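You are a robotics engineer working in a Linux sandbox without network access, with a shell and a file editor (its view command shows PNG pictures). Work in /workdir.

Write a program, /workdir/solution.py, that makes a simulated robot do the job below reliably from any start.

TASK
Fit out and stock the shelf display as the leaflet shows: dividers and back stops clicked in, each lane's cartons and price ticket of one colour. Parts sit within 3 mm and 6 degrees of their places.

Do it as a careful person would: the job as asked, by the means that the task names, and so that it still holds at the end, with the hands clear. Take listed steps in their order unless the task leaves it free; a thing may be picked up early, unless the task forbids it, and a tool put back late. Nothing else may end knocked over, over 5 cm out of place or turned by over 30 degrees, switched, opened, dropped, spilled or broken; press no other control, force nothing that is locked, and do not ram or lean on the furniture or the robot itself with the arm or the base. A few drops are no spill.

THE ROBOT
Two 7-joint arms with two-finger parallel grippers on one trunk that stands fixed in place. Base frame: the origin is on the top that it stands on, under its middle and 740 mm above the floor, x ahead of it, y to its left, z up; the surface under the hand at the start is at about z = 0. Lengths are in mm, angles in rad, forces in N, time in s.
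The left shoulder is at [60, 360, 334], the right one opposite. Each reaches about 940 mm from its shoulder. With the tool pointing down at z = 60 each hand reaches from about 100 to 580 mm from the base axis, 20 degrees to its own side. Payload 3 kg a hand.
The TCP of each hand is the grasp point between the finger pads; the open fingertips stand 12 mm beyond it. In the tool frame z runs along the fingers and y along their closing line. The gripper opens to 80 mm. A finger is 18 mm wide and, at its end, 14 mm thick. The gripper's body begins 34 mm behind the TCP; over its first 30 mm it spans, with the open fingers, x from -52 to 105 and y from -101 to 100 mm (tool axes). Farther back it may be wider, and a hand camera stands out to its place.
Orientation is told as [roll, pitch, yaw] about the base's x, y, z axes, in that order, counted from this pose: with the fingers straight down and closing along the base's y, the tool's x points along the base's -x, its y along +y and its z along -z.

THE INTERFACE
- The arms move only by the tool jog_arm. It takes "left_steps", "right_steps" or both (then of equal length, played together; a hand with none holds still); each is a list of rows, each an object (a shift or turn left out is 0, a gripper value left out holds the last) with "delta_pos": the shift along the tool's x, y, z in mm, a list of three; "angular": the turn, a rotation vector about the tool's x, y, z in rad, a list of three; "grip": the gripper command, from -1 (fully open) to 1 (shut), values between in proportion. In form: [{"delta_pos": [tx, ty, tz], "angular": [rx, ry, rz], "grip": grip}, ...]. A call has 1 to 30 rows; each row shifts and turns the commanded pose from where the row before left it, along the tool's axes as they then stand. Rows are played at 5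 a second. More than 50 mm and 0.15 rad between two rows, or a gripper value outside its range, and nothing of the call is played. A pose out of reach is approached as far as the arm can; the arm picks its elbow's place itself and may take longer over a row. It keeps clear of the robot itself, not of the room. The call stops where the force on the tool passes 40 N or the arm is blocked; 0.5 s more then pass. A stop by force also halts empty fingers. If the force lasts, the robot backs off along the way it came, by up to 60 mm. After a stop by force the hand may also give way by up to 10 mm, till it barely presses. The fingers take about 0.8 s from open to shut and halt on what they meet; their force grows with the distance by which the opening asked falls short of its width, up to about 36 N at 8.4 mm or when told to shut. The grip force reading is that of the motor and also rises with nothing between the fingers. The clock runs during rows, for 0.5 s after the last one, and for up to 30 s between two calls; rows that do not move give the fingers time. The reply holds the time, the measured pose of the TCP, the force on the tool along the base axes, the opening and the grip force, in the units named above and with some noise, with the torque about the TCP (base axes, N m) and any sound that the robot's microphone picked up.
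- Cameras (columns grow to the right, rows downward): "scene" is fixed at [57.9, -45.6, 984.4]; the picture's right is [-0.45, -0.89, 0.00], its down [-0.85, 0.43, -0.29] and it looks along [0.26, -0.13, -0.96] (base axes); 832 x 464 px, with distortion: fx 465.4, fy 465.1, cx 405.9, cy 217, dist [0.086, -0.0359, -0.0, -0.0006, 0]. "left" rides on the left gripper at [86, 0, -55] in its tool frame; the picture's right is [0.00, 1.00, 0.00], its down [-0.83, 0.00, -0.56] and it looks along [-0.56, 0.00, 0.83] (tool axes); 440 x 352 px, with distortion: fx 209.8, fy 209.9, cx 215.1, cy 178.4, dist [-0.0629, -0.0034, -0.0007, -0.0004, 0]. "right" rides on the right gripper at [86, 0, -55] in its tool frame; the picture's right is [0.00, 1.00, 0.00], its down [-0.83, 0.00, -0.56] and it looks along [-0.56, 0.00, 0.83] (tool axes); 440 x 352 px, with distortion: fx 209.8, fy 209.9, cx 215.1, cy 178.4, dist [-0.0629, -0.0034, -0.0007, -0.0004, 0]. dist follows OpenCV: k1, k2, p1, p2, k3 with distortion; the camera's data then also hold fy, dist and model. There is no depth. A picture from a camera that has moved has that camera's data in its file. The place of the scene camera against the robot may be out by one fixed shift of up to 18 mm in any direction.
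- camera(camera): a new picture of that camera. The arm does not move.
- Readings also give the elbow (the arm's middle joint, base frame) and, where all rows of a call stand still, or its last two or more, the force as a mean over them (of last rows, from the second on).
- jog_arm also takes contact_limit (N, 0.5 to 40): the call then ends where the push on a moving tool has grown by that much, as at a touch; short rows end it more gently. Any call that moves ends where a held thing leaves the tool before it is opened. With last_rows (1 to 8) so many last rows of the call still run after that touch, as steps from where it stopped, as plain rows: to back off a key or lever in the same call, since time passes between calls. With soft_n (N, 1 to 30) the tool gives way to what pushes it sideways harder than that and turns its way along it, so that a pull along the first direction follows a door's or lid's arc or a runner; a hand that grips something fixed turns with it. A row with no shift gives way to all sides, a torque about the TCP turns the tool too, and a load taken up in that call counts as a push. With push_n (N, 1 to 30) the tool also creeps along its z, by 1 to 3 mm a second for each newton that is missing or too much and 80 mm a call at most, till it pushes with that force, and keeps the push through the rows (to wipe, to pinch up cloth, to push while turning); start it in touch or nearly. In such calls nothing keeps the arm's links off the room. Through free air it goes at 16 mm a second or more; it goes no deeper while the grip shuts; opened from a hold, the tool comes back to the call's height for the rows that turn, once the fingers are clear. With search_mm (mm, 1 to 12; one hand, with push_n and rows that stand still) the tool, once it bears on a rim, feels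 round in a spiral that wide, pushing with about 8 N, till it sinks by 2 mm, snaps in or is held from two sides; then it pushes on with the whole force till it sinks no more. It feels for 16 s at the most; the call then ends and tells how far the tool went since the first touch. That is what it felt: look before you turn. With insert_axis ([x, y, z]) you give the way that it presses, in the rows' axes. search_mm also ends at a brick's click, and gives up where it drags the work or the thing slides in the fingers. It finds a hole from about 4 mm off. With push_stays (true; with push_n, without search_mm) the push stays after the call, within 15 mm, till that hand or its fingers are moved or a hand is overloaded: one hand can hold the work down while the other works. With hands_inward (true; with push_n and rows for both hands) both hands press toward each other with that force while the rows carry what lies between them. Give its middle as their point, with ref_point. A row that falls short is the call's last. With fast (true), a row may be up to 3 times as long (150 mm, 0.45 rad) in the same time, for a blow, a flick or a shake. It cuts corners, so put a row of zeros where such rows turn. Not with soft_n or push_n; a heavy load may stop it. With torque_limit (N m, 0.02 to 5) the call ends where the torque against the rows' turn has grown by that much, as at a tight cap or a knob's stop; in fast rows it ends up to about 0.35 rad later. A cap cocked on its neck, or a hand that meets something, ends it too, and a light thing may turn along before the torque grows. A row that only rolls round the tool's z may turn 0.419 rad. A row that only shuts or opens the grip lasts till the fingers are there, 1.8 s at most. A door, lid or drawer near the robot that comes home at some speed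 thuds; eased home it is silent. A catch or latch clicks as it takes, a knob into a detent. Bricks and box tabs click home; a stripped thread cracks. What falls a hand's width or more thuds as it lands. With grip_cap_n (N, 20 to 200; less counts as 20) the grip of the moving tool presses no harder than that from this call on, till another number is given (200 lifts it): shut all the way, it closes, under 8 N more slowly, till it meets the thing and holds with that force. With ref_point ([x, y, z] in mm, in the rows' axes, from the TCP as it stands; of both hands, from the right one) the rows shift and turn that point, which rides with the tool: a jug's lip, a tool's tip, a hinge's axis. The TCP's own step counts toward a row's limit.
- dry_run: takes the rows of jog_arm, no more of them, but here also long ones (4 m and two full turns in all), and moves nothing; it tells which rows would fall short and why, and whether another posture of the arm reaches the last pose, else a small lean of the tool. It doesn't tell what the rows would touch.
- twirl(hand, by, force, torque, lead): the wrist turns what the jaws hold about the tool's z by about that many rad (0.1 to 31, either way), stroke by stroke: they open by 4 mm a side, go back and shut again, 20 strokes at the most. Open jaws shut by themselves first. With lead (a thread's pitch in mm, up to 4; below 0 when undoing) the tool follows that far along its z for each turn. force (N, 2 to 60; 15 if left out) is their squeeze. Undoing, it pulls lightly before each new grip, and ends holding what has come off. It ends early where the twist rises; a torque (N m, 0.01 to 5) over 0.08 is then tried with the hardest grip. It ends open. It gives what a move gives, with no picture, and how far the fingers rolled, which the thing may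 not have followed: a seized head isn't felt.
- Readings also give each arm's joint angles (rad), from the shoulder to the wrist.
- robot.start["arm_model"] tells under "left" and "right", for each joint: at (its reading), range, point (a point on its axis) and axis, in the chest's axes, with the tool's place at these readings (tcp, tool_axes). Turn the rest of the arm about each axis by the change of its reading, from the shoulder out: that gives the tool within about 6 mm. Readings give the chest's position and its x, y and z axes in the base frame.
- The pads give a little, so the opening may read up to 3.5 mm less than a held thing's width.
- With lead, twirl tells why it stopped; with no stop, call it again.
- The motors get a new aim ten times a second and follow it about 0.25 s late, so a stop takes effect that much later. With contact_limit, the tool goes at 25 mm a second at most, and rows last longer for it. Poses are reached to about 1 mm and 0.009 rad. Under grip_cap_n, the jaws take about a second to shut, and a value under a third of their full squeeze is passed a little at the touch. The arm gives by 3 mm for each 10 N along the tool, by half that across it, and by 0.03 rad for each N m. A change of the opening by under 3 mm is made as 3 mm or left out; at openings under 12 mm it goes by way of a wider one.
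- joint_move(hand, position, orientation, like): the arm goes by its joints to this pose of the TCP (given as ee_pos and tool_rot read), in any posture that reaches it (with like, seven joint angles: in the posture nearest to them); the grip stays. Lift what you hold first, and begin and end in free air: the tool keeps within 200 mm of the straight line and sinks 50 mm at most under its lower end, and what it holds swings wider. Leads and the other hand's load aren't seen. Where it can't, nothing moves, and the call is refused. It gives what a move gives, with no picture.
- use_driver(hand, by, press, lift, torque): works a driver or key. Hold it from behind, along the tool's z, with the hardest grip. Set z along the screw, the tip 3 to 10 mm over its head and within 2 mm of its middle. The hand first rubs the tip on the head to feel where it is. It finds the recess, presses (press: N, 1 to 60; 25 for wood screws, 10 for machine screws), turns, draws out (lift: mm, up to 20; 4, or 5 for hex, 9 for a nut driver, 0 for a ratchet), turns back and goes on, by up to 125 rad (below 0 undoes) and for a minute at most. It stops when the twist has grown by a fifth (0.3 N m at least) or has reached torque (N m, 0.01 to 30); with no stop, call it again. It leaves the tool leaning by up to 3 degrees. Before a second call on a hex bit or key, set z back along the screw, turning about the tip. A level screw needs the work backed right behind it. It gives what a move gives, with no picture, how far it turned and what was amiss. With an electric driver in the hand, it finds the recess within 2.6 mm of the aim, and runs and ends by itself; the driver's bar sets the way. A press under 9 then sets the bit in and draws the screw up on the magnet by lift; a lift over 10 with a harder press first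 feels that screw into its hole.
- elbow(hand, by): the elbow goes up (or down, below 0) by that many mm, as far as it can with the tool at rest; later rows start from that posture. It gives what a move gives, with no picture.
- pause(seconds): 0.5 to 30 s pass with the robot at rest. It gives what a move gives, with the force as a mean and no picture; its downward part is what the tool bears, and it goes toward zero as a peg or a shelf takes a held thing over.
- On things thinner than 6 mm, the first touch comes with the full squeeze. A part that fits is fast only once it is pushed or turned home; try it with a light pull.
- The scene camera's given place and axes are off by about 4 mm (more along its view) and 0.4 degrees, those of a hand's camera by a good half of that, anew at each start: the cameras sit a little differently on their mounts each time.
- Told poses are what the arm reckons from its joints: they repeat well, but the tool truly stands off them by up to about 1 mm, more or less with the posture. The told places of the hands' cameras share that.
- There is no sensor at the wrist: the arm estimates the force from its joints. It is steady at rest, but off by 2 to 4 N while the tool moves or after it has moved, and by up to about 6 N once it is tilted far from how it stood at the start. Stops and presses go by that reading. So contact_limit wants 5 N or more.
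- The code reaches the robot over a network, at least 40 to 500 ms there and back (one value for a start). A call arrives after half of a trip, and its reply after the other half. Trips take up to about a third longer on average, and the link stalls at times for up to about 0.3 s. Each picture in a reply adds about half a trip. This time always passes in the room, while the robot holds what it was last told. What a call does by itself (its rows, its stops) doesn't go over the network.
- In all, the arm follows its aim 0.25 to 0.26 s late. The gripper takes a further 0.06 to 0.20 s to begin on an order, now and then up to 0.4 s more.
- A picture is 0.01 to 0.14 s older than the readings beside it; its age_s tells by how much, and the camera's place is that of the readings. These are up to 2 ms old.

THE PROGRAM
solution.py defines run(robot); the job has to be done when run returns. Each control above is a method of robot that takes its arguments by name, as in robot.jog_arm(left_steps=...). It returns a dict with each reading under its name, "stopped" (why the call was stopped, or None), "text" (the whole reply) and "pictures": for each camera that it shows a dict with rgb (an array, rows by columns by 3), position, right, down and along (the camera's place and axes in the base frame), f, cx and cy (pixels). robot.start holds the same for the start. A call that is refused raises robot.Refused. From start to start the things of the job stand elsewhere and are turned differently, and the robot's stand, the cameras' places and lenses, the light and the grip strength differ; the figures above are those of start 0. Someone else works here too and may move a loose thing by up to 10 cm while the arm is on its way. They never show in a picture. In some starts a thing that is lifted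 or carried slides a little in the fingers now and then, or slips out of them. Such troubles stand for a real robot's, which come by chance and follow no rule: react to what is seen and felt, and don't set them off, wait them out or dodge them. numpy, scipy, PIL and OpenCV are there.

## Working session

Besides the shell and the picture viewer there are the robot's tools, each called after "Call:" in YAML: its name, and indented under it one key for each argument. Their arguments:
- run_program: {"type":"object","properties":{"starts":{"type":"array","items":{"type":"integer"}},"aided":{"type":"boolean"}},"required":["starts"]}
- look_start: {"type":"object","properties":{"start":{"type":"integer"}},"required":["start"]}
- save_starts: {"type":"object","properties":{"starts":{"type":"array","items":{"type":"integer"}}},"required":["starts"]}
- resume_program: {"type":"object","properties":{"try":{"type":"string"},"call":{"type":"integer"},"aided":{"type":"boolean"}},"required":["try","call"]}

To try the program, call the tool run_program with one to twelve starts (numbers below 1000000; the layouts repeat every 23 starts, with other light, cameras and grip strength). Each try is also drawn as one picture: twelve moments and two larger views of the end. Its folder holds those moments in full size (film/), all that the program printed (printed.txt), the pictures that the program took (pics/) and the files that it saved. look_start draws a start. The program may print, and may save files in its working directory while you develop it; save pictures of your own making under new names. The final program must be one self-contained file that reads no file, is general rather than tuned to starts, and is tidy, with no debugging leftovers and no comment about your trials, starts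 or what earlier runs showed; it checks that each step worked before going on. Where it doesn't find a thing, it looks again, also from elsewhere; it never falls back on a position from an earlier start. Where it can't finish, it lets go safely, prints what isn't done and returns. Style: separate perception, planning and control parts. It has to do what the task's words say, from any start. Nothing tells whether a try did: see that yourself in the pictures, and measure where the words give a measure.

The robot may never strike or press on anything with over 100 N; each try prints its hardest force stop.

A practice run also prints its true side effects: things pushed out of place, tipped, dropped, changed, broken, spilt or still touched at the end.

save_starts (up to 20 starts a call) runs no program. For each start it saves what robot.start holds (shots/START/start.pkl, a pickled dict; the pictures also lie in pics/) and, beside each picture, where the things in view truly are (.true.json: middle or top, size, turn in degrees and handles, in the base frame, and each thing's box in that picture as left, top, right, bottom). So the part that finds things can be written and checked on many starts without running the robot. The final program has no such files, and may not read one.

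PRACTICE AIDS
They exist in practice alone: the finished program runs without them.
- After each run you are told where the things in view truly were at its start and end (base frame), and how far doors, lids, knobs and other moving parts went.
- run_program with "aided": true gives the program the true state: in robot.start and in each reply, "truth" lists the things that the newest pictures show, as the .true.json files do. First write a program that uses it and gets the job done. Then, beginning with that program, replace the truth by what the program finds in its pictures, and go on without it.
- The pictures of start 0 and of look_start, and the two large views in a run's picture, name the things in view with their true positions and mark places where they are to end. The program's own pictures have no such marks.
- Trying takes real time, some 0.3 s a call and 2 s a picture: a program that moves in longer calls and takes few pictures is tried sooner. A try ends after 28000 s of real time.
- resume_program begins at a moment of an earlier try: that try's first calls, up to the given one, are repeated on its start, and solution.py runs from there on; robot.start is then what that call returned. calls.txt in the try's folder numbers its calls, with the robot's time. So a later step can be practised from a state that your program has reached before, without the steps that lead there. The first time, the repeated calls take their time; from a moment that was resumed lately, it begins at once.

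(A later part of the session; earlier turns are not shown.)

```bash
cd /workdir && sed -n 29,47p src/g_grasps.py; sed -n 99,112p src/g_grasps.py
cat > /tmp/a.py <<'E'
exec(open('/workdir/dev/load.py').read())
for run,c0,cs in(((50,87),837,(843,862,864)),((44,64),757,(761,763))):
    R=Run(run); W=R.place(c0); p=[q for q in W.parts if q.kind is TICKET and q.colour=='orange'][0]
    for c in cs:
        v=R.view(c); o=W.things([p])
        for d in ((5,5,.2),(3,3,.125),(1.5,1.5,.06),(5,5,.03),(3,3,.02)):
            f=fit(p.edges,p.kind.boxes,p.pose,[v],d,FLAT_MOVES,o); print(run,c,d,D(inverse(p.pose)@f.pose)[[0,1,5]],'m%.2f n%d'%(f.match,f.seen))
        t=Traces(v,p.edges.at(p.pose),o+p.boxes(),4)
        k=len(t)//4
        for k in (2,len(t)//4): print('   ',np.round(sampled(v.smooth,t.pixel[k]+np.arange(-3,4,1.5)[:,None]*t.across[k])).astype(int).tolist())
E
python3 /tmp/a.py
```

```text
def pinching_tool(tip, closing, along):
    return pose(np.array(tip) - FINGER_REACH * along, np.column_stack([np.cross(closing, along), closing, along]))


def pinches(kind, axis, width, tips, leans, cost=0.0, toward=-Z, skew=0.0, firm=True):
    """Grasps with the fingertips at these points, leaning about their closing line by some degrees from a direction.

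    Those that leave the pads too little to hold, or bring the palm against the part, are left out."""
    found = []
    for tip, lean, closing in itertools.product(tips, np.radians(leans), (axis, -axis)):
        tool = pinching_tool(tip, closing, rot_of(lean * axis) @ toward)
        pads = [apply(tool, PAD_POINTS + side * (width / 2 - 0.5) * Y) for side in (-1, 1)]
        held = min((kind.boxes.distance(pad).min(1) < 0).sum() for pad in pads)
        if held >= 15 and PALM.at(tool).gap(kind.boxes) > 2:
            tool = pose(turn=rot_z(skew)) @ tool
            span = 2 * np.abs(kind.boxes.at(inverse(tool)).corners()[..., 1]).max() if skew else width
            found.append(Grasp(tool, width, span, cost + abs(lean) + 25 / held, firm))
    return found

def ticket_grasps(kind):
    leans = both_ways(0, 4, 8, 14, 22, 30, 40, 50, 58)
    return (pinches(kind, X, 48, [(0, 0, 16), (0, 0, 22)], leans)
            + pinches(kind, X, 48, [(0, y, z) for y in (-4, 4) for z in (17, 22)], leans, 0.5)
            + pinches(kind, Y, 3, [(0, 0, 16)], both_ways(0, 15, 30))
            + flat_pinches(kind, X, 48, np.array([0, 0, 6]), Y))


def clip_grasps(kind):
    return pinches(kind, Y, 10, [(0, 0, 1.5)], [0]) + pinches(kind, X, 26, [(0, 0, 1.5)], [0], 0.3)


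GRASPS = {DIVIDER: divider_grasps(DIVIDER), STOP: stop_grasps(STOP), FENCE: fence_grasps(FENCE),
          CARTON: carton_grasps(CARTON), TICKET: ticket_grasps(TICKET),
(50, 87) 843 (5, 5, 0.2) [-0.06  1.99 -4.72] m0.56 n40
(50, 87) 843 (3, 3, 0.125) [ 0.02  2.36 -0.79] m0.61 n40
(50, 87) 843 (1.5, 1.5, 0.06) [ 0.02  1.9  -0.57] m0.55 n40
(50, 87) 843 (5, 5, 0.03) [ 0.04  2.47 -0.13] m0.61 n40
(50, 87) 843 (3, 3, 0.02) [-0.    2.43 -0.06] m0.60 n40
    [[131, 90, 67], [155, 107, 82], [120, 82, 59], [96, 69, 50], [97, 74, 55]]
    [[104, 67, 48], [143, 97, 73], [87, 51, 32], [64, 42, 27], [82, 64, 48]]
(50, 87) 862 (5, 5, 0.2) [-0.21 -0.53 -0.54] m0.49 n40
(50, 87) 862 (3, 3, 0.125) [-0.15 -0.52 -0.52] m0.49 n40
(50, 87) 862 (1.5, 1.5, 0.06) [-0.07 -0.48 -0.41] m0.50 n40
(50, 87) 862 (5, 5, 0.03) [-0.22 -0.55 -0.21] m0.50 n40
(50, 87) 862 (3, 3, 0.02) [-0.16 -0.53 -0.11] m0.50 n40
    [[124, 81, 57], [146, 95, 66], [121, 78, 53], [98, 69, 49], [96, 72, 54]]
    [[106, 66, 44], [138, 88, 62], [88, 52, 32], [57, 37, 24], [74, 56, 43]]
(50, 87) 864 (5, 5, 0.2) [-0.04  1.64 -5.9 ] m0.44 n40
(50, 87) 864 (3, 3, 0.125) [-0.04  1.45 -4.99] m0.42 n40
(50, 87) 864 (1.5, 1.5, 0.06) [-0.07  0.14 -1.79] m0.33 n40
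(50, 87) 864 (5, 5, 0.03) [ 0.15  2.27 -0.07] m0.54 n40
(50, 87) 864 (3, 3, 0.02) [ 0.13  2.31 -0.06] m0.55 n40
    [[148, 97, 73], [131, 85, 62], [92, 58, 38], [74, 52, 35], [70, 51, 37]]
    [[144, 91, 67], [114, 70, 49], [48, 22, 10], [19, 7, 2], [28, 17, 11]]
(44, 64) 761 (5, 5, 0.2) [ 0.1   2.83 -0.5 ] m0.60 n40
(44, 64) 761 (3, 3, 0.125) [ 0.1   1.56 -4.92] m0.52 n40
(44, 64) 761 (1.5, 1.5, 0.06) [-0.03 -0.21 -0.35] m0.58 n40
(44, 64) 761 (5, 5, 0.03) [ 0.09  2.85 -0.06] m0.60 n40
(44, 64) 761 (3, 3, 0.02) [-0.03 -0.08 -0.04] m0.63 n40
    [[120, 81, 59], [146, 99, 73], [128, 87, 65], [100, 76, 57], [94, 76, 58]]
    [[104, 66, 47], [145, 94, 70], [106, 65, 43], [58, 35, 21], [73, 57, 45]]
(44, 64) 763 (5, 5, 0.2) [-0.51  0.34 -0.64] m0.32 n40
(44, 64) 763 (3, 3, 0.125) [-0.46  0.31 -0.54] m0.33 n40
(44, 64) 763 (1.5, 1.5, 0.06) [-0.24  0.23 -0.28] m0.33 n40
(44, 64) 763 (5, 5, 0.03) [-0.51  0.22 -0.18] m0.35 n40
(44, 64) 763 (3, 3, 0.02) [-0.46  0.19 -0.08] m0.33 n40
    [[138, 93, 74], [147, 99, 78], [127, 84, 64], [94, 65, 47], [81, 61, 45]]
    [[125, 81, 62], [127, 83, 63], [99, 63, 45], [45, 23, 12], [25, 17, 11]]
```

```bash
cd /workdir && cat > dev/tick.py <<'E'
exec(open('/workdir/dev/load.py').read())
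import re
def variant(colour,light,free):
    e=ticket_outline(colour); top=e.point[:,2]>29.5
    e.cue[top]+=light*np.array(CUE['light']); e.cue[top,3]=free; return e
VAR={'old':(0,0),'l.4':(.4,0),'l.7':(.7,0),'f.6':(0,.6),'l.4f.4':(.4,.4)}
E={k:{c:variant(c,*v) for c in LANE_COLOURS} for k,v in VAR.items()}
res=[]
for d in sorted(glob.glob('/workdir/runs/0*'))[int(sys.argv[1])::2]:
    n=int(d.split('/')[-1][:3])
    if n not in (44,49,50): continue
    run=(n,int(d.split('start')[-1])); R=Run(run); cur=None; C=[]
    for l in R.trace:
        if 'CARRY' in l:
            m=re.search(r'CARRY (\w+) ticket \[(.*?)\]',l); cur=None
            if m and abs(float(m[2].split()[2])-8)<.1 and float(m[2].split()[4])==0 and all(c['col']!=m[1] for c in C): cur=dict(c=int(l.split()[0]),col=m[1],take=[],held=[]); C.append(cur)
        elif cur:
            if re.search(r'locate[35] \w+ ticket',l) and int(l.split()[0]) not in cur['take']: cur['take'].append(int(l.split()[0]))
            if l.strip().startswith('take'): cur['lean']=re.search(r'w\d+',l)[0]+re.search(r'lean\d+',l)[0]
    for c in C:
        W=R.place(c['c']); p=[q for q in W.parts if q.kind is TICKET and q.colour==c['col']][0]; V=[R.view(k) for k in c['take'][:2]]; p0=p.pose
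        for k in VAR:
            TICKET.edges=E[k]; p.pose=p0
            for i,dd in zip(range(len(V)),(5.,3.)):
                s=Watch(W).locate(p,V[:i+1],dd); p.pose=s.pose
                res.append((k,c['col'],c['lean'],run,c['take'][i],i,*D(inverse(p0)@s.pose)[[0,1,5]],s.match))
pickle.dump(res,open(f'/tmp/tick{sys.argv[1]}.pkl','wb'))
E
time (export OMP_NUM_THREADS=1 OPENBLAS_NUM_THREADS=1; python3 dev/tick.py 0 & python3 dev/tick.py 1; wait)
python3 - <<'E'
import pickle,numpy as np
np.set_printoptions(precision=2,suppress=True)
r=pickle.load(open('/tmp/tick0.pkl','rb'))+pickle.load(open('/tmp/tick1.pkl','rb'))
for col in('orange','green','blue'):
  for k in dict.fromkeys(x[0] for x in r):
    a=np.array([x[6:] for x in r if x[0]==k and x[1]==col]); print(col,k,len(a),np.sqrt((a[:,:3]**2).mean(0)),np.abs(a[:,:3]).max(0),'m',np.percentile(a[:,3],[0,10,50]))
E
```

```text
orange old 58 [0.51 0.9  1.23] [1.69 2.83 5.49] m [0.   0.54 0.68]
orange l.4 58 [0.55 0.69 0.37] [1.68 1.81 1.62] m [0.   0.57 0.78]
orange l.7 58 [0.55 0.69 0.41] [1.68 1.81 2.13] m [0.   0.58 0.78]
orange f.6 58 [0.54 0.72 0.93] [1.69 1.8  6.42] m [0.   0.56 0.7 ]
orange l.4f.4 58 [0.55 0.69 0.37] [1.68 1.81 1.64] m [0.   0.57 0.78]
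green old 60 [0.64 0.59 0.39] [2.14 1.58 1.55] m [0.   0.6  0.78]
green l.4 60 [0.63 0.6  0.42] [2.14 1.58 1.55] m [0.   0.6  0.78]
green l.7 60 [0.63 0.6  0.46] [2.14 1.58 1.55] m [0.   0.58 0.78]
green f.6 60 [0.64 0.59 0.39] [2.14 1.58 1.55] m [0.   0.6  0.78]
green l.4f.4 60 [0.63 0.6  0.4 ] [2.14 1.58 1.55] m [0.   0.6  0.78]
blue old 59 [0.47 0.61 0.27] [1.68 1.52 0.64] m [0.54 0.65 0.79]
blue l.4 59 [0.47 0.61 0.28] [1.68 1.52 0.64] m [0.54 0.65 0.79]
blue l.7 59 [0.47 0.61 0.28] [1.68 1.52 0.64] m [0.54 0.65 0.79]
blue f.6 59 [0.47 0.61 0.27] [1.68 1.52 0.64] m [0.54 0.65 0.79]
blue l.4f.4 59 [0.47 0.61 0.28] [1.68 1.52 0.64] m [0.54 0.65 0.79]
real	0m28.986s
user	0m52.230s
sys	0m0.956s
```

```bash
cd /workdir && python3 - <<'E'
exec(open('dev/sub.py').read())
sub('d_models.py','''    """A ticket's outline, and that of the white panel on each of its faces."""
    half, low, high = TICKET_PANEL
''','''    """A ticket's outline, and that of the white panel on each face. Its narrow top shows by its brightness too."""
    block, (half, low, high) = block_outline((48, 3, 30), colour), TICKET_PANEL
    block.cue[block.point[:, 2] > block.point[:, 2].max() - 0.1] += 0.4 * np.array(CUE["light"])
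''','''Edges.joined([block_outline((48, 3, 30), colour), *lines])''','''Edges.joined([block, *lines])''')
E
cat > dev/held.py <<'E'
exec(open('/workdir/dev/load.py').read())
import re
F=[]; _f=fit
def fit(*a,**k):
    r=_f(*a,**k); F.append(r); return r
n_all=0
for d in sorted(glob.glob('/workdir/runs/0*'))[int(sys.argv[1])::2]:
    n=int(d.split('/')[-1][:3])
    if n not in (42,43,44,49,50): continue
    run=(n,int(d.split('start')[-1])); R=Run(run); cur=None; C=[]; LG={x[0]:x[3] for x in log(run)}
    for l in R.trace:
        if 'CARRY' in l:
            m=re.search(r'CARRY (\w+) ticket \[(.*?)\]',l); cur=None
            if m and 'HANDOVER' not in l: cur=dict(c=int(l.split()[0]),col=m[1],take=[],held=[],ins=[]); C.append(cur)
        elif cur:
            if re.search(r'locate[35] \w+ ticket',l) and int(l.split()[0]) not in cur['take']: cur['take'].append(int(l.split()[0]))
            if ' held [' in l: cur['held'].append(int(l.split()[0]))
            if ' shut ' in l: cur['shut']=int(l.split()[0])
            if ' ins [' in l and 'touch' in l: cur['ins'].append(float(re.search(r'ins \[(.*?)\]',l)[1].split()[2]))
            if l.strip().startswith('take'): cur['lean']=re.search(r'w\d+',l)[0]+re.search(r'lean\d+',l)[0]
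    for c in C:
        if len(c['held'])<2: continue
        n_all+=1
        W=R.place(c['c']); p=[q for q in W.parts if q.kind is TICKET and q.colour==c['col']][0]; V=[R.view(k) for k in c['take'][:2]]
        for i,dd in zip(range(len(V)),(5.,3.)): p.pose=Watch(W).locate(p,V[:i+1],dd).pose
        held=inverse(toolof(LG[c['shut']],V[0].hand))@p.pose
        class G: tool=pose((0,0,25))
        held=squared(held,G); W.parts.remove(p); out=[]; odd=False
        for k,lead in zip(c['held'][:2],(0.08,float(sys.argv[2]))):
            F.clear(); v=R.view(k); h=Watch(W).locate_held(p,held,v,lead); dlt=D(inverse(held)@h); held=h
            out.append(f"{dlt[[1,2,3,5]].round(1)} {[round(float(f.match),2) for f in F]}"); odd|=abs(dlt[[1,2,3,5]]).max()>1.6
        if odd: print(run,c['held'][0],c['col'][0],c['lean'],*out,c['ins'][:1],flush=True)
print(n_all)
E
time (export OMP_NUM_THREADS=1 OPENBLAS_NUM_THREADS=1; python3 dev/held.py 0 .08 & python3 dev/held.py 1 .08; wait)
```

```text
(42, 43) 941 g w48lean14 [-2.  -0.5 -1.6 -0. ] [0.73, 0.76, 0.6, 0.25, 0.76] [0. 0. 0. 0.] [0.0] [0.3]
(42, 42) 1018 b w48lean11 [1.2 1.2 3.2 0.1] [0.64, 0.79, 0.32, 0.27, 0.79] [0. 0. 0. 0.] [0.78, 0.78, 0.29, 0.29, 0.78] [0.9]
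(42, 48) 788 o w48lean30 [ 3.5 -3.9  5.3  0. ] [0.18, 0.78, 0.37, 0.41, 0.82] [ 0.2  0.  -0.  -0. ] [0.87, 0.88, 0.37, 0.38, 0.88] [-0.6]
(42, 49) 811 o w48lean30 [-3.  -0.7 -6.  -0. ] [0.65, 0.76, 0.25, 0.3, 0.77] [ 0.  0. -0. -0.] [0.73, 0.73, 0.32, 0.32, 0.73] [-0.2]
(43, 54) 823 g w48lean14 [ 2.1 -2.2  2.2 -0. ] [0.56, 0.67, 0.66, 0.18, 0.64] [-0.2  0.  -0.3 -0. ] [0.69, 0.69, 0.5, 0.3, 0.69] [0.9]
(43, 53) 981 o w48lean9 [-1.9  0.5 -1.7  0.1] [0.69, 0.75, 0.51, 0.25, 0.76] [-0.4 -0.9  0.1  0.1] [0.75, 0.78, 0.62, 0.26, 0.77] [7.2]
(43, 54) 865 o w48lean8 [-2.  -2.2 -2.3  0.1] [0.63, 0.76, 0.57, 0.32, 0.73] [-0.1 -0.  -0.2  0. ] [0.73, 0.73, 0.59, 0.29, 0.73] [1.0]
(44, 62) 933 b w48lean22 [ 1.  -4.2 -0.4  0. ] [0.2, 0.76, 0.76, 0.3, 0.76] [-0.1 -0.  -0.  -0. ] [0.76, 0.76, 0.33, 0.33, 0.75] [-0.0]
(44, 70) 788 g w48lean30 [ 3.4 -4.9  5.6  0. ] [0.2, 0.85, 0.85, 0.22, 0.86] [-0.1 -0.  -0.1  0. ] [0.87, 0.87, 0.27, 0.27, 0.87] [4.0]
(44, 70) 845 o w48lean14 [ 0.3  0.3  0.1 -0.1] [0.76, 0.76, 0.32, 0.4, 0.76] [-5.2  1.3 -9.2 -0. ] [0.59, 0.63, 0.81, 0.26, 0.67] [7.4]
(44, 63) 835 o w48lean5 [0.8 0.3 4.4 0.1] [0.51, 0.64, 0.55, 0.14, 0.67] [0.2 0.  0.2 0.1] [0.75, 0.76, 0.35, 0.09, 0.76] [0.4]
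(44, 75) 783 b w48lean14 [ 1.6 -3.4 -0.   0. ] [0.3, 0.77, 0.49, 0.36, 0.79] [ 0. -0. -0.  0.] [0.8, 0.8, 0.42, 0.42, 0.8] [-0.2]
(44, 75) 934 g w48lean11 [-3.2  0.6 -7.7 -0. ] [0.41, 0.69, 0.26, 0.27, 0.76] [ 0.1  0.2 -0.1 -0. ] [0.76, 0.76, 0.6, 0.24, 0.77] [0.1]
(44, 75) 979 g w48lean12 [-3.2  0.6 -7.8 -0. ] [0.53, 0.68, 0.5, 0.22, 0.73] [ 0.1  0.2 -0.1 -0. ] [0.74, 0.74, 0.59, 0.21, 0.74] [-0.0]
(49, 79) 731 o w48lean40 [ 0.3 -0.   0.1  0. ] [0.59, 0.57, 0.29, 0.34, 0.59] [-1.  -1.7 -3.1  0.1] [0.55, 0.7, 0.53, 0.39, 0.69] [-2.0]
(49, 82) 774 o w48lean14 [-3.4 -0.2 -4.   0. ] [0.53, 0.69, 0.47, 0.21, 0.69] [ 0.1 -0.   0.1 -0.1] [0.72, 0.71, 0.25, 0.29, 0.72] [-0.1]
(50, 86) 772 o w48lean40 [-0.2 -0.1  0.2  0.2] [0.57, 0.53, 0.49, 0.32, 0.56] [-0.8 -1.9 -2.9  0.1] [0.63, 0.77, 0.75, 0.42, 0.72] [-2.4]
(50, 86) 817 o w48lean44 [-2.2  0.9 -4.3 -0.2] [0.53, 0.52, 0.68, 0.75, 0.72] [-0.2  0.1 -0.4 -0.3] [0.68, 0.75, 0.73, 0.72, 0.66] [0.3]
(50, 90) 754 g w48lean14 [ 0.2 -1.8 -0.4  0. ] [0.71, 0.73, 0.5, 0.37, 0.73] [-0.  -0.1 -0.   0. ] [0.72, 0.71, 0.38, 0.38, 0.71] [0.0]
(50, 83) 664 g w3lean0 [-0.2 -2.8 -0.1 -0.1] [0.62, 0.72, 0.65, 0.53, 0.63] [0. 0. 0. 0.] [0.69, 0.67, 0.54, 0.47, 0.69] [0.1]
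(50, 92) 787 o w48lean40 [-0.2 -0.  -0.  -0. ] [0.47, 0.45, 0.46, 0.31, 0.47] [-1.3 -1.3 -3.6  0. ] [0.4, 0.52, 0.47, 0.2, 0.42] [3.9]
(50, 92) 836 o w48lean30 [-0.5 -0.  -0.1  0.1] [0.39, 0.32, 0.41, 0.44, 0.39] [ 7.6 -9.1  9.9 -0. ] [0.43, 0.46, 0.53, 0.25, 0.45] [-4.1]
(50, 92) 999 b w48lean7 [-3.7  1.1 -6.  -0. ] [0.58, 0.75, 0.36, 0.29, 0.75] [-0.   0.1 -0.  -0. ] [0.75, 0.75, 0.33, 0.27, 0.75] [0.3]
(50, 92) 1073 b w48lean6 [-3.4  1.2 -7.7 -0.3] [0.51, 0.65, 0.31, 0.32, 0.7] [ 0.  -0.1 -0.  -0.3] [0.71, 0.71, 0.59, 0.29, 0.71] [0.4]
(50, 92) 1137 g w48lean11 [-4.9  0.6 -9.7  0. ] [0.42, 0.62, 0.23, 0.26, 0.66] [ 0.   0.  -0.1 -0.1] [0.67, 0.66, 0.23, 0.25, 0.66] [5.6]
(50, 92) 1331 o w48lean12 [-0.9 -0.8 -7.4  0.1] [0.35, 0.69, 0.29, 0.27, 0.66] [ 0.1 -0.   0.2  0. ] [0.71, 0.72, 0.29, 0.29, 0.72] [0.5]
102
100
real	1m6.260s
user	2m8.631s
sys	0m1.228s
```

```bash
cd /workdir && python3 - <<'E'
exec(open('dev/sub.py').read())
sub('k_handler.py','''        self._arrive(access)
        where = self._look_to_leave(station, 6.0)
''','''        leads = TICKET_LEADS if hold.part.kind is TICKET else [0.08 if hold.misses else 0.18] * 2
        self._arrive(access)
        where = self._look_to_leave(station, 6.0, leads[0])
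''','''self._look_to_leave(station, 2.5)''','''self._look_to_leave(station, 2.5, leads[1])''',
'''    def _look_to_leave(self, station, doubt):''','''    def _look_to_leave(self, station, doubt, lead):''',
'''view, 0.08 if hold.misses or hold.part.kind is TICKET else 0.18)''','''view, lead)''',
'''LONGEST_SLIDE = 24.0''','''TICKET_LEADS = (0.08, 0.28)  # how clearly it must be seen to have slid: high up, and in the shade just over the dark base
LONGEST_SLIDE = 24.0''')
E
cat > /tmp/a.py <<'E'
exec(open('/workdir/dev/load.py').read())
R=Run((50,92))
for a,b in((850,868),(898,907),(915,926)):
    W=R.place(b); V=[R.view(c) for c in R.calls(a,b)]; p=[q for q in W.parts if q.kind is TICKET and q.colour=='orange'][0]
    s=Watch(W).review(p,V); print(b,P(s.pose),'m%.2f n%d t%.1f s%.2f'%(s.match,s.seen,s.tint,s.score))
    print('   ',[(round(float(s),2),P(w)) for s,w in Watch(W.without([p]))._strangers(V,TICKET,'orange',True)[:2]])
E
python3 /tmp/a.py; W=130 dev/tx.sh 50 92 926 1800 | grep "CARRY\|SETBACK\|SEARCH\|CHANGED .*\(ticket\|unseated\)\|shut 0" | cut -c1-120 | head -70
```

```text
868 [247.8 -76.5  10.8   4.4   1.4] m0.48 n249 t0.7 s0.39
    [(0.48, array([ 249. , -103. ,   16.3, -176.8,   78.9])), (0.0, array([ 213.7, -326. ,    8. ,  -90.3,    0. ]))]
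907 [246.2 -78.8   9.9   3.6  10.6] m0.36 n369 t-0.3 s0.00
    [(0.22, array([243.9, -97.1,  14.9,  -0.2,  21.6])), (0.09, array([ 517.3, -149.4,   75.2,   -7.4,  152.2]))]
926 [248.3 -78.8   3.6   4.5   2.1] m0.44 n296 t-0.4 s0.00
    [(0.23, array([ 517.8, -143.7,   51.9,  -21. ,   96.8])), (0.18, array([250.4, -98.1,  12.1,   3.3,  14.4]))]
 926 2275.8 CHANGED orange ticket [248.1 -78.7 3.6 4.6 2.1] 
 926 2275.8 CARRY orange ticket [248.1 -78.7 3.6 4.6 2.1] -> [249.6 -83.3 7 3.6 0.] seat cost 5.8
 955 2367.3 CARRY green ticket [181.4 -84.2 8.7 3.5 14.6] -> [441.4 -330.9 3 48.5 14.6] rest cost 14.7
 965 2389.7 shut 0.0 18.4 [0.5 2.5 -0.4] 
 966 2391.9 SETBACK the fingers missed the green ticket
 978 2416.6 CHANGED blue ticket [332.3 -84.5 7.3 0.3 15.1] unseated 
 978 2416.6 CHANGED green ticket [200.2 -83.8 8 -1 15.9] 
 978 2416.6 CHANGED orange ticket [266.3 -85.5 7 -0.1 0.] 
 978 2416.6 CARRY blue ticket [332.3 -84.5 7.3 0.3 15.1] -> [262.1 -326.1 8 -90 0.] rest cost 15.6
 999 2494.4 SETBACK the blue ticket needs another way down
1014 2525.3 CARRY blue ticket [262.1 -326.1 8 -90 0.] -> [332.3 -85.7 7 -0.1 0.] seat cost 4.9
1041 2588.8 SEARCH []
1053 2617.1 CHANGED fence [266.7 -112.8 7 -0.6 0.] unseated 
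1053 2617.1 CHANGED orange ticket [280.9 -105.6 51.2 -153 110.3] unseated 
1053 2617.1 CHANGED blue ticket [333.6 -84.8 6.9 0.4 8.2] unseated 
1053 2617.1 CARRY blue ticket [333.6 -84.8 6.9 0.4 8.2] -> [333.4 -86.9 7 -0.3 0.] seat cost 4.6
1073 2690.9 SETBACK the blue ticket needs another way down
1089 2723.4 CARRY green ticket [200.5 -84.5 8 -1.1 15.9] -> [200.6 -86.1 7 -0.2 0.] seat cost 4.4
1092 2727.2 SETBACK the green ticket is not seen where it was
1106 2761.5 CHANGED blue ticket [334.3 -76.3 12.9 179 96.] unseated 
1106 2761.5 CARRY green ticket [200.3 -82.6 8.4 -0.9 19.3] -> [200.8 -86.1 7 -0.2 0.] seat cost 4.3
1110 2797.2 SETBACK the green ticket is not seen where it was
1117 2815.8 CHANGED orange ticket [265.5 -111.2 12.2 -1.5 18.1] 
1117 2815.8 CARRY green ticket [200.2 -82.6 8.4 0 19.3] -> [201 -86 7 -0.4 0.] seat cost 5.7
1137 2887.3 SETBACK the green ticket needs another way down
1159 2936.5 CARRY orange ticket [265.7 -111.7 12.2 -1.4 18.1] -> [262 -476.1 8 -90 0.] rest cost 9.9
1170 2974.9 SETBACK the orange ticket needs another grasp
1170 2974.9 CARRY orange ticket [266.6 -111.6 12.2 4.5 18.1] -> [262.1 -326.1 8 -90 0.] rest cost 9.7
1177 2997.9 SETBACK the orange ticket needs another grasp
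1177 2997.9 CARRY orange ticket [265.8 -110.4 12.2 -0.9 18.1] -> [262.1 -326.1 8 -90 0.] rest cost 9.2
1180 3020.0 SETBACK the orange ticket needs another grasp
1180 3020.0 SEARCH []
1194 3068.6 CHANGED blue ticket [332.8 -87.3 7 179.9 0.] 
1204 3120.6 CHANGED orange ticket [266.2 -111.1 26.8 -0.8 115.6] 
1204 3120.6 CARRY green ticket [200.9 -86.8 7 -0.1 0.] -> [262.1 -326.1 8 -90 0.] rest cost 5.5
1215 3171.2 SETBACK the green ticket is not seen where it was
1231 3203.7 CARRY green ticket [200.6 -86.2 7 -0.2 0.] -> [262 -476.1 8 -90 0.] rest cost 6.4
1262 3301.4 CARRY blue ticket [332.6 -86.6 7 179.8 0.] -> [262.1 -326.1 8 90 0.] rest cost 4.7
1269 3320.2 SETBACK the blue ticket is not seen where it was
1280 3348.8 CARRY blue ticket [332.8 -86.7 7 179.8 0.] -> [262.1 -326.1 8 90 0.] rest cost 4.5
1310 3443.3 CARRY orange ticket [268.6 -110.7 27.6 0 116.] -> [458.5 -197 14.6 90 116.] rest cost 6.8
1331 3489.1 SETBACK the orange ticket needs another way down
1344 3517.9 CARRY blue ticket [262.1 -325.9 8 90 0.] -> [332.8 -86.7 7 -0.2 0.] seat cost 5.2
1381 3598.7 CARRY green ticket [262.2 -475.9 8 -90 0.] -> [200.7 -86.5 7 -0.3 0.] seat cost 5.7
1416 3676.6 CARRY orange ticket [458.5 -197 14.6 90 116.] -> [267.8 -87 7 -0.2 0.] seat HANDOVER cost 13.7
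1427 3710.7 shut 0.0 0.0 [0.5 -0.6 -0.8] 
1428 3712.5 SETBACK the fingers missed the orange ticket
1438 3736.2 CHANGED orange ticket [459.7 -195.8 2.9 90.3 94.5] 
1438 3736.2 CARRY orange ticket [459.7 -195.8 2.9 90.3 94.5] -> [448.2 -168.1 2.9 90.3 94.5] rest cost 5.0
1445 3770.5 shut 0.0 0.0 [0.3 -0.1 -3.2] 
1464 3815.1 CARRY orange ticket [448.4 -168.4 2.9 90.1 94.5] -> [266.8 -86.8 7 -0.1 0.] seat HANDOVER cost 12.7
1533 3993.2 CARRY fence [266.7 -113.3 7 -0.1 0.] -> [266.9 -110.2 7 -0.2 0.] seat cost 5.8
1591 4143.4 CHANGED fence [266.7 -112.6 7 -0.6 0.] unseated 
1591 4143.4 CARRY fence [266.7 -112.6 7 -0.6 0.] -> [266.9 -110.5 7 -0.2 0.] seat cost 5.8
1653 4303.6 CHANGED fence [267 -112.7 7 -0.7 0.] unseated 
1653 4303.6 CARRY header [449.3 76.6 8 -104.2 0.] -> [266.4 -260.4 7 179.8 0.] seat cost 0.9
1704 4433.7 CARRY fence [267.2 -113.2 7 -0.9 0.] -> [266.7 -110.2 7 -0.2 0.] seat cost 5.8
1725 4492.4 SETBACK the fence needs another way down
```

```bash
cd /workdir && W=150 dev/tx.sh 50 92 1533 1800 | grep -i "fence\|take\|ins \|held" | grep -v locate | cut -c1-125 | head -40; cat > /tmp/a.py <<'E'
exec(open('/workdir/dev/load.py').read())
R=Run((50,92)); ims=[]
for a,b,kind,col in((1570,1591,FENCE,'white'),(1745,1766,FENCE,'white'),(898,907,TICKET,'green'),(967,978,TICKET,'blue')):
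    W=R.place(b); V=[R.view(c) for c in R.calls(a,b)][-4:]; w=Watch(W)
    if w.locate_board(BASE,V,8.) is None: W.move(BASE,find_base(V))
    p=min([q for q in W.parts if q.kind is kind and q.colour==col],key=lambda q:abs(q.pose[0,3]-266))
    print(b,P(p.pose))
    for name,s in [('near',w.locate(p,V,1.5))]+[(l,w.locate(p,V,2.5 if l else 7.,True,pose(turn=rot_x(l)))) for l in(0,-.22,.22)]: print('  ',name,D(inverse(p.pose)@s.pose),'m%.2f n%d'%(s.match,s.seen))
    for v in (V+V)[:4]: ims.append(cropat(v,p.middle(),36,4,text=v.call,trs=[Traces(v,p.edges.at(p.pose),W.things(),3)]))
save(ims,4)
E
python3 /tmp/a.py
```

```text
1533 3993.2 CARRY fence [266.7 -113.3 7 -0.1 0.] -> [266.9 -110.2 7 -0.2 0.] seat cost 5.8
 take left c1.6 w44 o47.2 tip[0 5 30.] lean30 n2 h140 q[-0.5 0.4 1.5 2.6 -0.6 0.1 -0.1]
1554 4052.0 held [0.3 0.2 -0 -0 0.3 -0.] [0.47, 0.16, 0.15, 0.57] 
1556 4058.3 held [0.1 0.2 -0.2 -0.1 0.2 0.] [0.45, 0.28, 0.31, 0.5] 
1564 4073.2 ins [-0.1 0.4 11.4] [-2.3 -2.2 -0.7] 
1565 4075.2 ins [-0.3 0.4 9.] [-2.4 -1.8 -1.5] row 5 (left hand): touch 
1566 4088.1 ins [-0.5 -1.8 -0.9] [0.4 0.3 -3.1] {'push_n': 8, 'search_mm': 3} row 10 (left hand): it sank and bears again, or
1567 4089.3 ins [0.2 -1.4 -0.6] [-0.3 -2.3 -2.4] 
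1571 4095.1 review fence* [267 -110.7] [0.2 -2.1 0 0 0 0.1] m0.84 n74 t0.0 v1 
1591 4143.4 review fence* [266.9 -110.5] [-0.2 -2.1 0 0 0 -0.4] m0.61 n266 t0.0 v4 
1591 4143.4 CHANGED fence [266.7 -112.6 7 -0.6 0.] unseated 
1591 4143.4 CARRY fence [266.7 -112.6 7 -0.6 0.] -> [266.9 -110.5 7 -0.2 0.] seat cost 5.8
 take left c1.7 w44 o47.2 tip[0 5 30.] lean30 n2 h140 q[1.4 -0 -0.1 2.6 1 0.2 -1.3]
1613 4202.3 held [0.4 0.1 -0.1 -0 0.3 -0.] [0.56, 0.22, 0.21, 0.56] 
1615 4208.2 held [0.1 0.2 -0.2 -0 0.2 -0.] [0.48, 0.3, 0.33, 0.49] 
1623 4223.2 ins [0.1 0.5 11.7] [-0.5 0.1 -0.9] 
1624 4225.2 ins [0.1 -0.3 9.3] [-1.1 -0.6 -0.7] row 4 (left hand): touch 
1625 4242.8 ins [0.9 -2.9 4.3] [-4.8 -2.6 -1.1] {'push_n': 8, 'search_mm': 3} 
1626 4244.2 ins [0.9 -1.4 4.2] [-3.3 -5.1 -0.6] 
1627 4247.2 ins [0.8 -0.2 -1.7] [-5.6 -0.7 8.8] {'push_n': 10} 
1628 4248.5 ins [0.7 -0.1 -1.7] [-3 -0.3 8.1] 
1632 4254.7 review fence* [267.1 -110.6] [0.6 -2.1 0 0 0 0.3] m0.82 n74 t0.0 v1 
1653 4303.6 review fence* [266.9 -110.4] [0.1 -2.3 0 0 0 -0.6] m0.61 n267 t0.0 v4 
1653 4303.6 CHANGED fence [267 -112.7 7 -0.7 0.] unseated 
 take left c0.3 w4 o18.0 tip[0 0 106.] lean0 n2 h140 q[0.4 -0.1 0.2 2.4 0 0.9 -1.2]
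1674 4362.1 held [-0.1 0.2 -0.1 0 -0 0.1] [0.74, 0.55, 0.4, 0.79] 
1676 4371.1 held [-0.1 0 -0.1 0 0.1 -0.] [0.75, 0.62, 0.59, 0.81] 
1679 4376.6 ins [-0.2 0.4 21.8] [-0.2 1.3 -0.4] 
1680 4380.6 ins [-0.4 1 -0.3] [0.4 -0.3 -1.2] row 15 (left hand): touch 
1704 4433.7 CARRY fence [267.2 -113.2 7 -0.9 0.] -> [266.7 -110.2 7 -0.2 0.] seat cost 5.8
 take left c1.7 w44 o47.2 tip[0 5 30.] lean30 n2 h140 q[1.4 -0 -0.1 2.6 1 0.2 -1.3]
1725 4492.4 held [0.3 0.2 -0 -0.1 3.5 -0.] [0.63, 0.34, 0.3, 0.63] 
1725 4492.4 SETBACK the fence needs another way down
1728 4497.6 held [-0.6 0 -0.4 -0.1 -0.3 0.] [0.5, 0.4, 0.31, 0.5] 
1730 4503.6 held [0.1 -0.1 -0.2 -0 0.1 0.] [0.64, 0.35, 0.41, 0.66] 
1738 4518.7 ins [-0.1 -0.1 11.6] [-2.7 -2 -1.2] 
1739 4521.4 ins [0.2 -0.4 -0.3] [-0.8 -1.9 0.1] row 9 (left hand): touch 
1743 4527.4 review fence* [267.2 -110.7] [-0 0.9 0 0 0 0.3] m0.90 n72 t0.0 v1 
1591 [ 266.7 -112.5    7.    -0.6    0. ]
   near [-0.05 -0.51  0.    0.    0.   -0.37] m0.63 n264
   0 [ 0.16  1.36 -0.83  3.31 -0.08 -0.12] m0.67 n264
   -0.22 [-0.09 -4.21 -0.1  -5.19 -0.01  0.07] m0.71 n202
   0.22 [-0.79 -2.79 -0.03 10.48  0.03  0.22] m0.38 n74
1766 [ 266.9 -110.6    7.    -0.2    0. ]
   near [-0.14 -0.23  0.    0.    0.    0.23] m0.67 n265
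   0 [-0.22 -2.37 -0.21 -4.28  0.14  0.09] m0.74 n200
   -0.22 [ -0.14  -0.26  -0.94 -14.38  -0.26  -1.3 ] m0.34 n260
   0.22 [-0.61 -2.81  0.94  9.49  0.16 -0.31] m0.56 n162
907 [181.2 -83.8   8.7   1.8  14.6]
   near [-0.    0.22 -0.05  0.02 -0.05 -0.21] m0.47 n365
   0 [ 0.43 -0.08  0.69 -3.9  -2.66  1.73] m0.52 n367
   -0.22 [ 0.69 -1.37  0.3  -6.68 -2.65  1.57] m0.52 n330
   0.22 [ 0.27 -0.31 -0.83 -0.29 -0.38 -0.48] m0.47 n355
978 [332.7 -84.8   7.3   0.2  15.1]
   near [-0.2   0.25 -0.07 -0.   -0.04 -0.16] m0.58 n334
   0 [-0.19  0.27  0.07 -0.2  -0.29 -0.03] m0.59 n334
   -0.22 [-0.15  0.22  0.09 -0.56 -0.56  0.02] m0.58 n334
   0.22 [-0.04  0.38  0.13  0.17 -1.1   0.31] m0.57 n343
```

View /tmp/v.png

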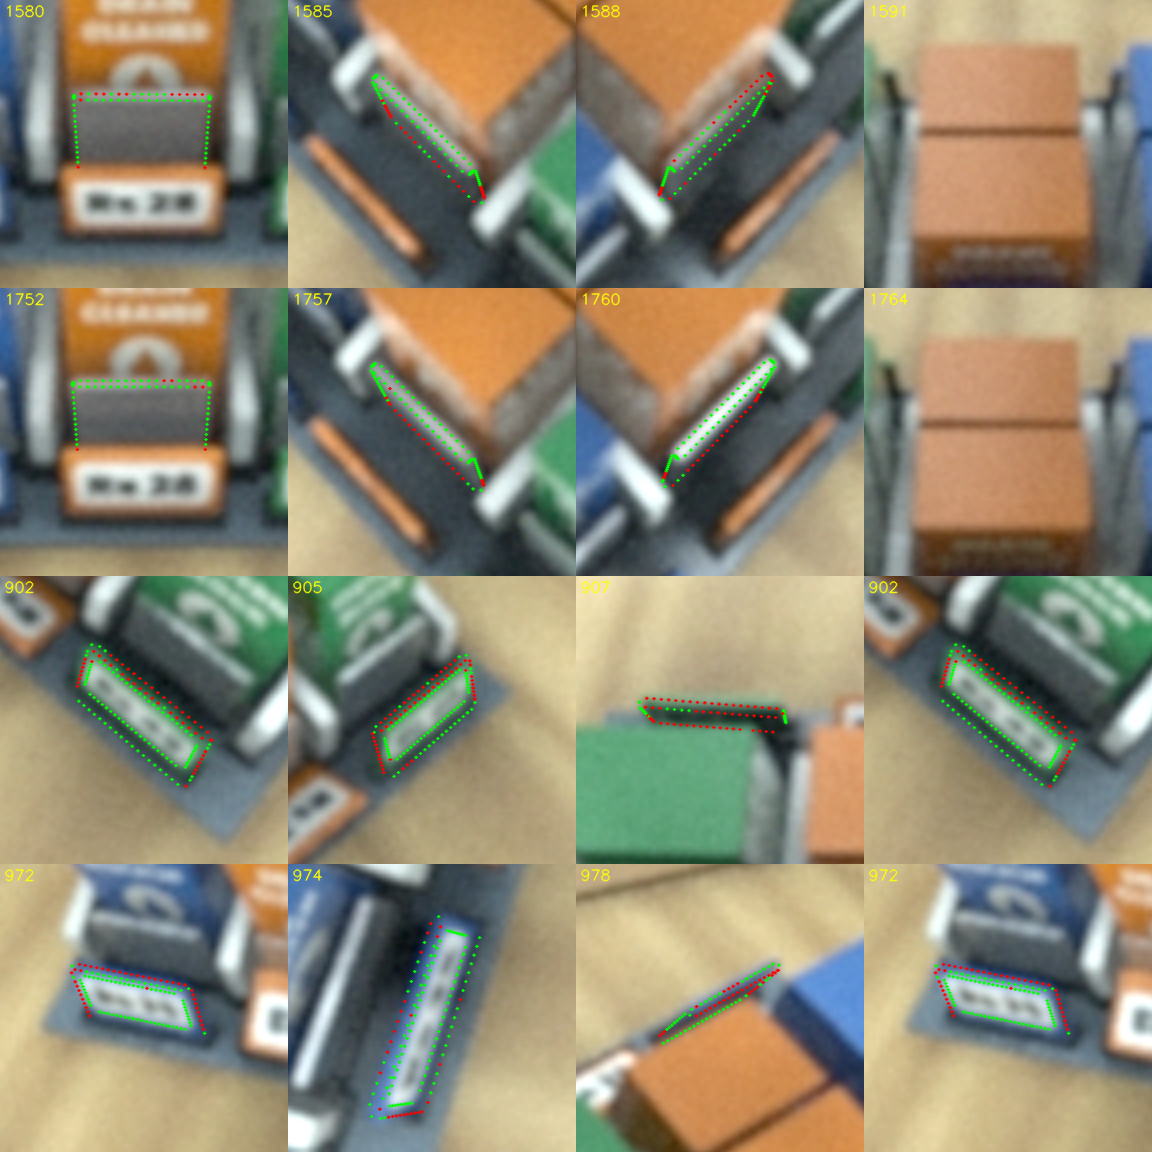

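```bash
cd /workdir && python3 - <<'E'
exec(open('dev/sub.py').read())
sub('e_zwatch.py','''        ends = [np.eye(4)] + [kind.upside_down] * (kind is TICKET and not is_upright(part.pose))
        leans = (0.0, -0.22, 0.22) if kind in (FENCE, TICKET) else (0.0,)
        far = [self.locate(part, views, 2.5 if lean else 7.0, True, end @ pose(turn=rot_x(lean)))
               for end in ends for lean in leans]
''','''        ends = [np.eye(4)] + [kind.upside_down] * (kind is TICKET and not is_upright(part.pose))
        leans = (0.0, -0.22, 0.22) if kind in (FENCE, TICKET) else (0.0,)
        far = [self.locate(part, views, 2.5 if lean else 7.0, True, end @ pose(turn=rot_x(lean)))
               for end in ends for lean in leans]
        if kind is TICKET and is_upright(part.pose):
            far += [self.locate(part, views, 7.0, True, toppled(kind, side)) for side in (-1, 1)]
''','''def due_match(part):''','''def toppled(kind, side):
    """How a flat part lies when it has fallen across the top of its slot."""
    return pose((kind.rim + kind.size[1] / 2) * Z, rot_x(side * QUARTER)) @ pose(-kind.middle)


def leaning_in(home, kind, where):
    """A flat part that seems to stand just beside its slot has its foot in it and leans: that pose, or else None."""
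    foot, top = apply(inverse(home) @ where, np.outer((0, 2), kind.middle))
    if np.all(np.abs(foot) < (2.5, 4.5, 2.5)) and where[2, 2] > 0.93 and abs(where[2, 0]) < 0.1:
        return home @ pose(turn=rot_x(-np.arctan2(top[1], top[2])))
    return None


def due_match(part):''','''            if part in place.candidates(seat) and not differ(kind, home, where, 0.8 * STRAYING[kind], 0.06):
                place.note(part, home, seat)
''','''            if part not in place.candidates(seat):
                continue
            if not differ(kind, home, where, 0.8 * STRAYING[kind], 0.06):
                place.note(part, home, seat)
            elif kind.rim and (leaning := leaning_in(home, kind, where)) is not None:
                place.note(part, leaning)
''','STRAYING = {FENCE: 1.8,','STRAYING = {FENCE: 2.3,')
E
cat > /tmp/a.py <<'E'
exec(open('/workdir/dev/load.py').read())
for run,s0,spans in(((50,92),806,((799,799),(801,819),(848,848),(850,868),(898,907),(915,926))),((50,87),887,((887,887),(888,899))),((50,86),783,((783,783),(784,798)))):
  R=Run(run)
  for a,b in spans:
    W=R.place(s0); V=[R.view(c) for c in R.calls(a,b)]; p=[q for q in W.parts if q.kind is TICKET and q.colour=='orange'][0]; w=Watch(W)
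    s=w.review(p,V); print(b,P(s.pose),'m%.2f n%d t%.1f s%.2f'%(s.match,s.seen,s.tint,s.score),[(round(float(f.match),2),f.seen) for f in [w.locate(p,V,1.5)]+[w.locate(p,V,7.,True,toppled(TICKET,k)) for k in(-1,1)]],end=' ')
    w._accept(p,s.pose); print(P(p.pose),bool(p.seat))
E
python3 /tmp/a.py; grep -n "def is_upright" -A3 src/*.py
```

```text
799 [250.  -82.1   7.8   3.4  11.1] m0.62 n40 t1.0 s0.25 [(0.19, 66), (0.39, 120), (0.58, 104)] [ 250.   -83.9    7.  -176.3    7.6] False
819 [249.2 -82.8   7.1   4.    9.9] m0.61 n291 t0.6 s0.51 [(0.38, 229), (0.4, 340), (0.34, 453)] [ 250.   -83.9    7.  -176.3    7.6] False
848 [ 250.1 -104.    15.9    3.5   92.1] m0.61 n124 t1.0 s0.41 [(0.21, 83), (0.61, 124), (0.47, 143)] [ 250.1 -104.    15.9    3.5   92.1] False
868 [ 249.  -104.    15.     3.3   88.8] m0.53 n381 t0.9 s0.45 [(0.33, 254), (0.53, 381), (0.4, 414)] [ 249.  -104.    15.     3.3   88.8] False
907 [ 249.8 -104.1   16.8    4.1   86.5] m0.62 n370 t0.3 s0.28 [(0.35, 368), (0.62, 370), (0.37, 370)] [ 249.8 -104.1   16.8    4.1   86.5] False
926 [ 249.6 -103.6   13.4    3.4   76.3] m0.51 n356 t0.4 s0.33 [(0.35, 328), (0.51, 356), (0.41, 396)] [ 249.6 -103.6   13.4    3.4   76.3] False
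887 [ 193.5 -390.5    8.   -94.8    0. ] m0.00 n0 t0.0 s0.00 [(0.0, 0), (0.0, 0), (0.0, 0)] [ 193.5 -390.5    8.   -94.8    0. ] False
899 [ 192.8 -390.4    8.   -94.6    0. ] m0.10 n200 t-0.6 s0.00 [(0.1, 200), (0.18, 287), (0.19, 310)] [ 192.8 -390.4    8.   -94.6    0. ] False
783 [ 120.1 -644.5    8.  -106.1    0. ] m0.00 n0 t0.0 s0.00 [(0.0, 0), (0.0, 0), (0.0, 0)] [ 120.1 -644.5    8.  -106.1    0. ] False
798 [ 120.1 -644.5    8.  -105.9    0. ] m0.03 n201 t-0.6 s0.00 [(0.03, 201), (0.14, 288), (0.14, 295)] [ 120.1 -644.5    8.  -105.9    0. ] False
src/a_geometry.py:87:def is_upright(a):
src/a_geometry.py-88-    return a[2, 2] > 0.9
src/a_geometry.py-89-
src/a_geometry.py-90-
```

```bash
cd /workdir && W=140 dev/tx.sh 50 85 875 1140 | grep -v " rack \| tray \|locate\| ins \|held \[\| base \[\|back stop\*\|carton\*" | head -50; cat > /tmp/a.py <<'E'
exec(open('/workdir/dev/load.py').read())
R=Run((50,85)); ims=[]
for c in R.calls(989,1018): v=R.view(c); ims.append(cropat(v,(184,-120,13),50,2.2,text=c))
for c in R.calls(989,1018): v=R.view(c); ims.append(cropat(v,(317,5,26),50,2.2,text=c))
save(ims,6)
E
python3 /tmp/a.py
```

```text
 876 1955.9 UPDATE 4 [251 -59 0.]
 876 1955.9 CARRY blue ticket [191.4 -306.6 8 -97.1 0.] -> [317.1 28.2 7 -0.7 0.] seat cost 4.3
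 take left c1.5 w48 o58.0 tip[0 0 16.] lean22 n2 h140 q[0.5 1 1.1 1.5 -0.5 1.2 -1.7]
 leave left c1.5 w48 o62.0 tip[0 0 16.] lean22 n2 h140 q[0.7 -0.2 0.3 2.8 0.8 0.4 -1.4]
 887 1994.0 shut 47.5 17.1 [1.2 -0.1 -1.2] 
 893 2006.1 SETBACK the left arm was stopped (left hand): the held thing left the tool; the commanded pose is now the measured one
 893 2006.1 SETBACK the blue ticket slipped out of the fingers
 893 2006.1 LOOK AGAIN [184 -204 215.] ['blue ticket']
 915 2047.3 UPDATE 3 [184 -204 215.]
 915 2047.3 CHANGED blue ticket [183.4 -134.9 12.4 -1.4 88.9] 
 915 2047.3 CARRY green ticket [200.3 -232.7 8 -96.6 0.] -> [184.8 30.4 7 -0.6 0.] seat cost 4.7
 take left c0.6 w48 o62.0 tip[0 0 16.] lean22 n2 h140 q[0.4 0.7 0.9 1.8 -0.2 1.1 -1.9]
 leave left c2.8 w48 o62.0 tip[0 0 16.] lean22 n3 h140 q[1.2 -0.2 0.1 2.8 0.7 0.2 -1.]
 928 2105.0 shut 47.5 19.0 [2 1.2 0.2] 
 953 2150.2 review green ticket* [184.7 29.4] [-0.2 -0 0 0 0 -0.9] m0.76 n123 t1.0 v1 
 955 2155.6 CARRY orange ticket [182.5 -380.9 8 -97 0.] -> [250.7 28.5 7 -0.7 0.] seat cost 5.0
 take right c1.5 w48 o62.0 tip[0 0 22.] lean58 n2 h140 q[-0 -0.3 -0.1 2.9 -0 1.6 0.]
 leave right c1.2 w48 o51.2 tip[0 0 22.] lean58 n2 h140 q[0.6 0.6 0.8 1.8 -0.5 1.9 0.]
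 968 2183.8 shut 47.2 17.7 [0.2 0.6 0.] 
 986 2218.5 review orange ticket* [250.5 29.9] [-0.3 0.5 0 0 0 0.1] m0.67 n83 t0.4 v1 
 988 2224.7 SEARCH []
 990 2231.1 PRINT refused 990 joint_move it found no way there; nothing moved [0 -0.9 0 2 0 1.2 0.]
1003 2256.9 UPDATE 3 [184 -120 13.]
1003 2256.9 review fence* [317 4.] [-5.3 0.4 5.4 0.1 14.1 -0.6] m0.64 n39 t0.0 v3 
1003 2256.9 review blue ticket [184 -135.9] [0 2.8 0.7 14.4 -0.7 -0.4] m0.60 n383 t1.0 v3 
1003 2256.9 CHANGED fence [322.3 3.5 12.4 178.7 14.1] unseated 
1003 2256.9 CHANGED blue ticket [184 -135.1 9.6 -0.7 74.5] 
1008 2281.4 LOOK AGAIN [250 -59 0.] []
1018 2300.1 UPDATE 4 [250 -59 0.]
1018 2300.1 review fence [322.3 3.7] [4.3 4.9 -4.1 8.4 -10.4 2.3] m0.81 n199 t0.0 v4 
1018 2300.1 review blue ticket [183.9 -134.8] [0.2 -1.9 -0.1 -5.8 0.2 1.6] m0.67 n311 t1.0 v4 
1018 2300.1 CHANGED fence [319 -1.1 7.3 -179.8 9.4] 
1018 2300.1 CHANGED blue ticket [184.1 -135.4 11.4 -0.6 80.4] 
1018 2300.1 SEARCH []
1031 2351.6 UPDATE 3 [318 2 26.]
1031 2351.6 review green ticket* [184.8 30.] [-0.1 0.2 0 0 0 -0.6] m0.50 n249 t1.0 v3 
1031 2351.6 review orange ticket* [250.8 29.3] [0 1.4 -1.4 3.3 -0.5 -0.4] m0.74 n249 t1.0 v3 
1036 2373.4 LOOK AGAIN [250 -59 0.] []
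1043 2388.8 UPDATE 4 [250 -59 0.]
1043 2388.8 review blue ticket [183.7 -135.3] [0.3 0.9 -0 4.3 -0.9 -0.3] m0.66 n316 t1.0 v4 
1043 2388.8 CARRY header [400.8 257.1 8 -80.4 0.] -> [248.9 -145.1 7 179.3 0.] seat cost 1.4
 take left c1.0 w4 o18.0 tip[0 0 106.] lean0 n2 h140 q[0.2 -0.6 0.1 2.7 0.1 1 -1.2]
 leave left c0.3 w4 o18.0 tip[0 0 106.] lean0 n2 h140 q[0.7 0 0.5 2.2 -0 1 -1.9]
1054 2427.7 shut 4.0 28.7 [1.8 0.5 -0.5] 
1071 2462.0 review header* [249 -144.9] [0 0.1 0 0 0 0.1] m0.83 n79 t1.0 v1 
1078 2478.1 LOOK AGAIN [250 -59 0.] []
1085 2493.8 UPDATE 4 [250 -59 0.]
1085 2493.8 review blue ticket [184 -135.3] [-1.1 -0.6 -0 -2.5 2.2 0.6] m0.62 n237 t1.0 v4 
1085 2493.8 SEARCH []
1096 2546.0 UPDATE 3 [317 2 26.]
```

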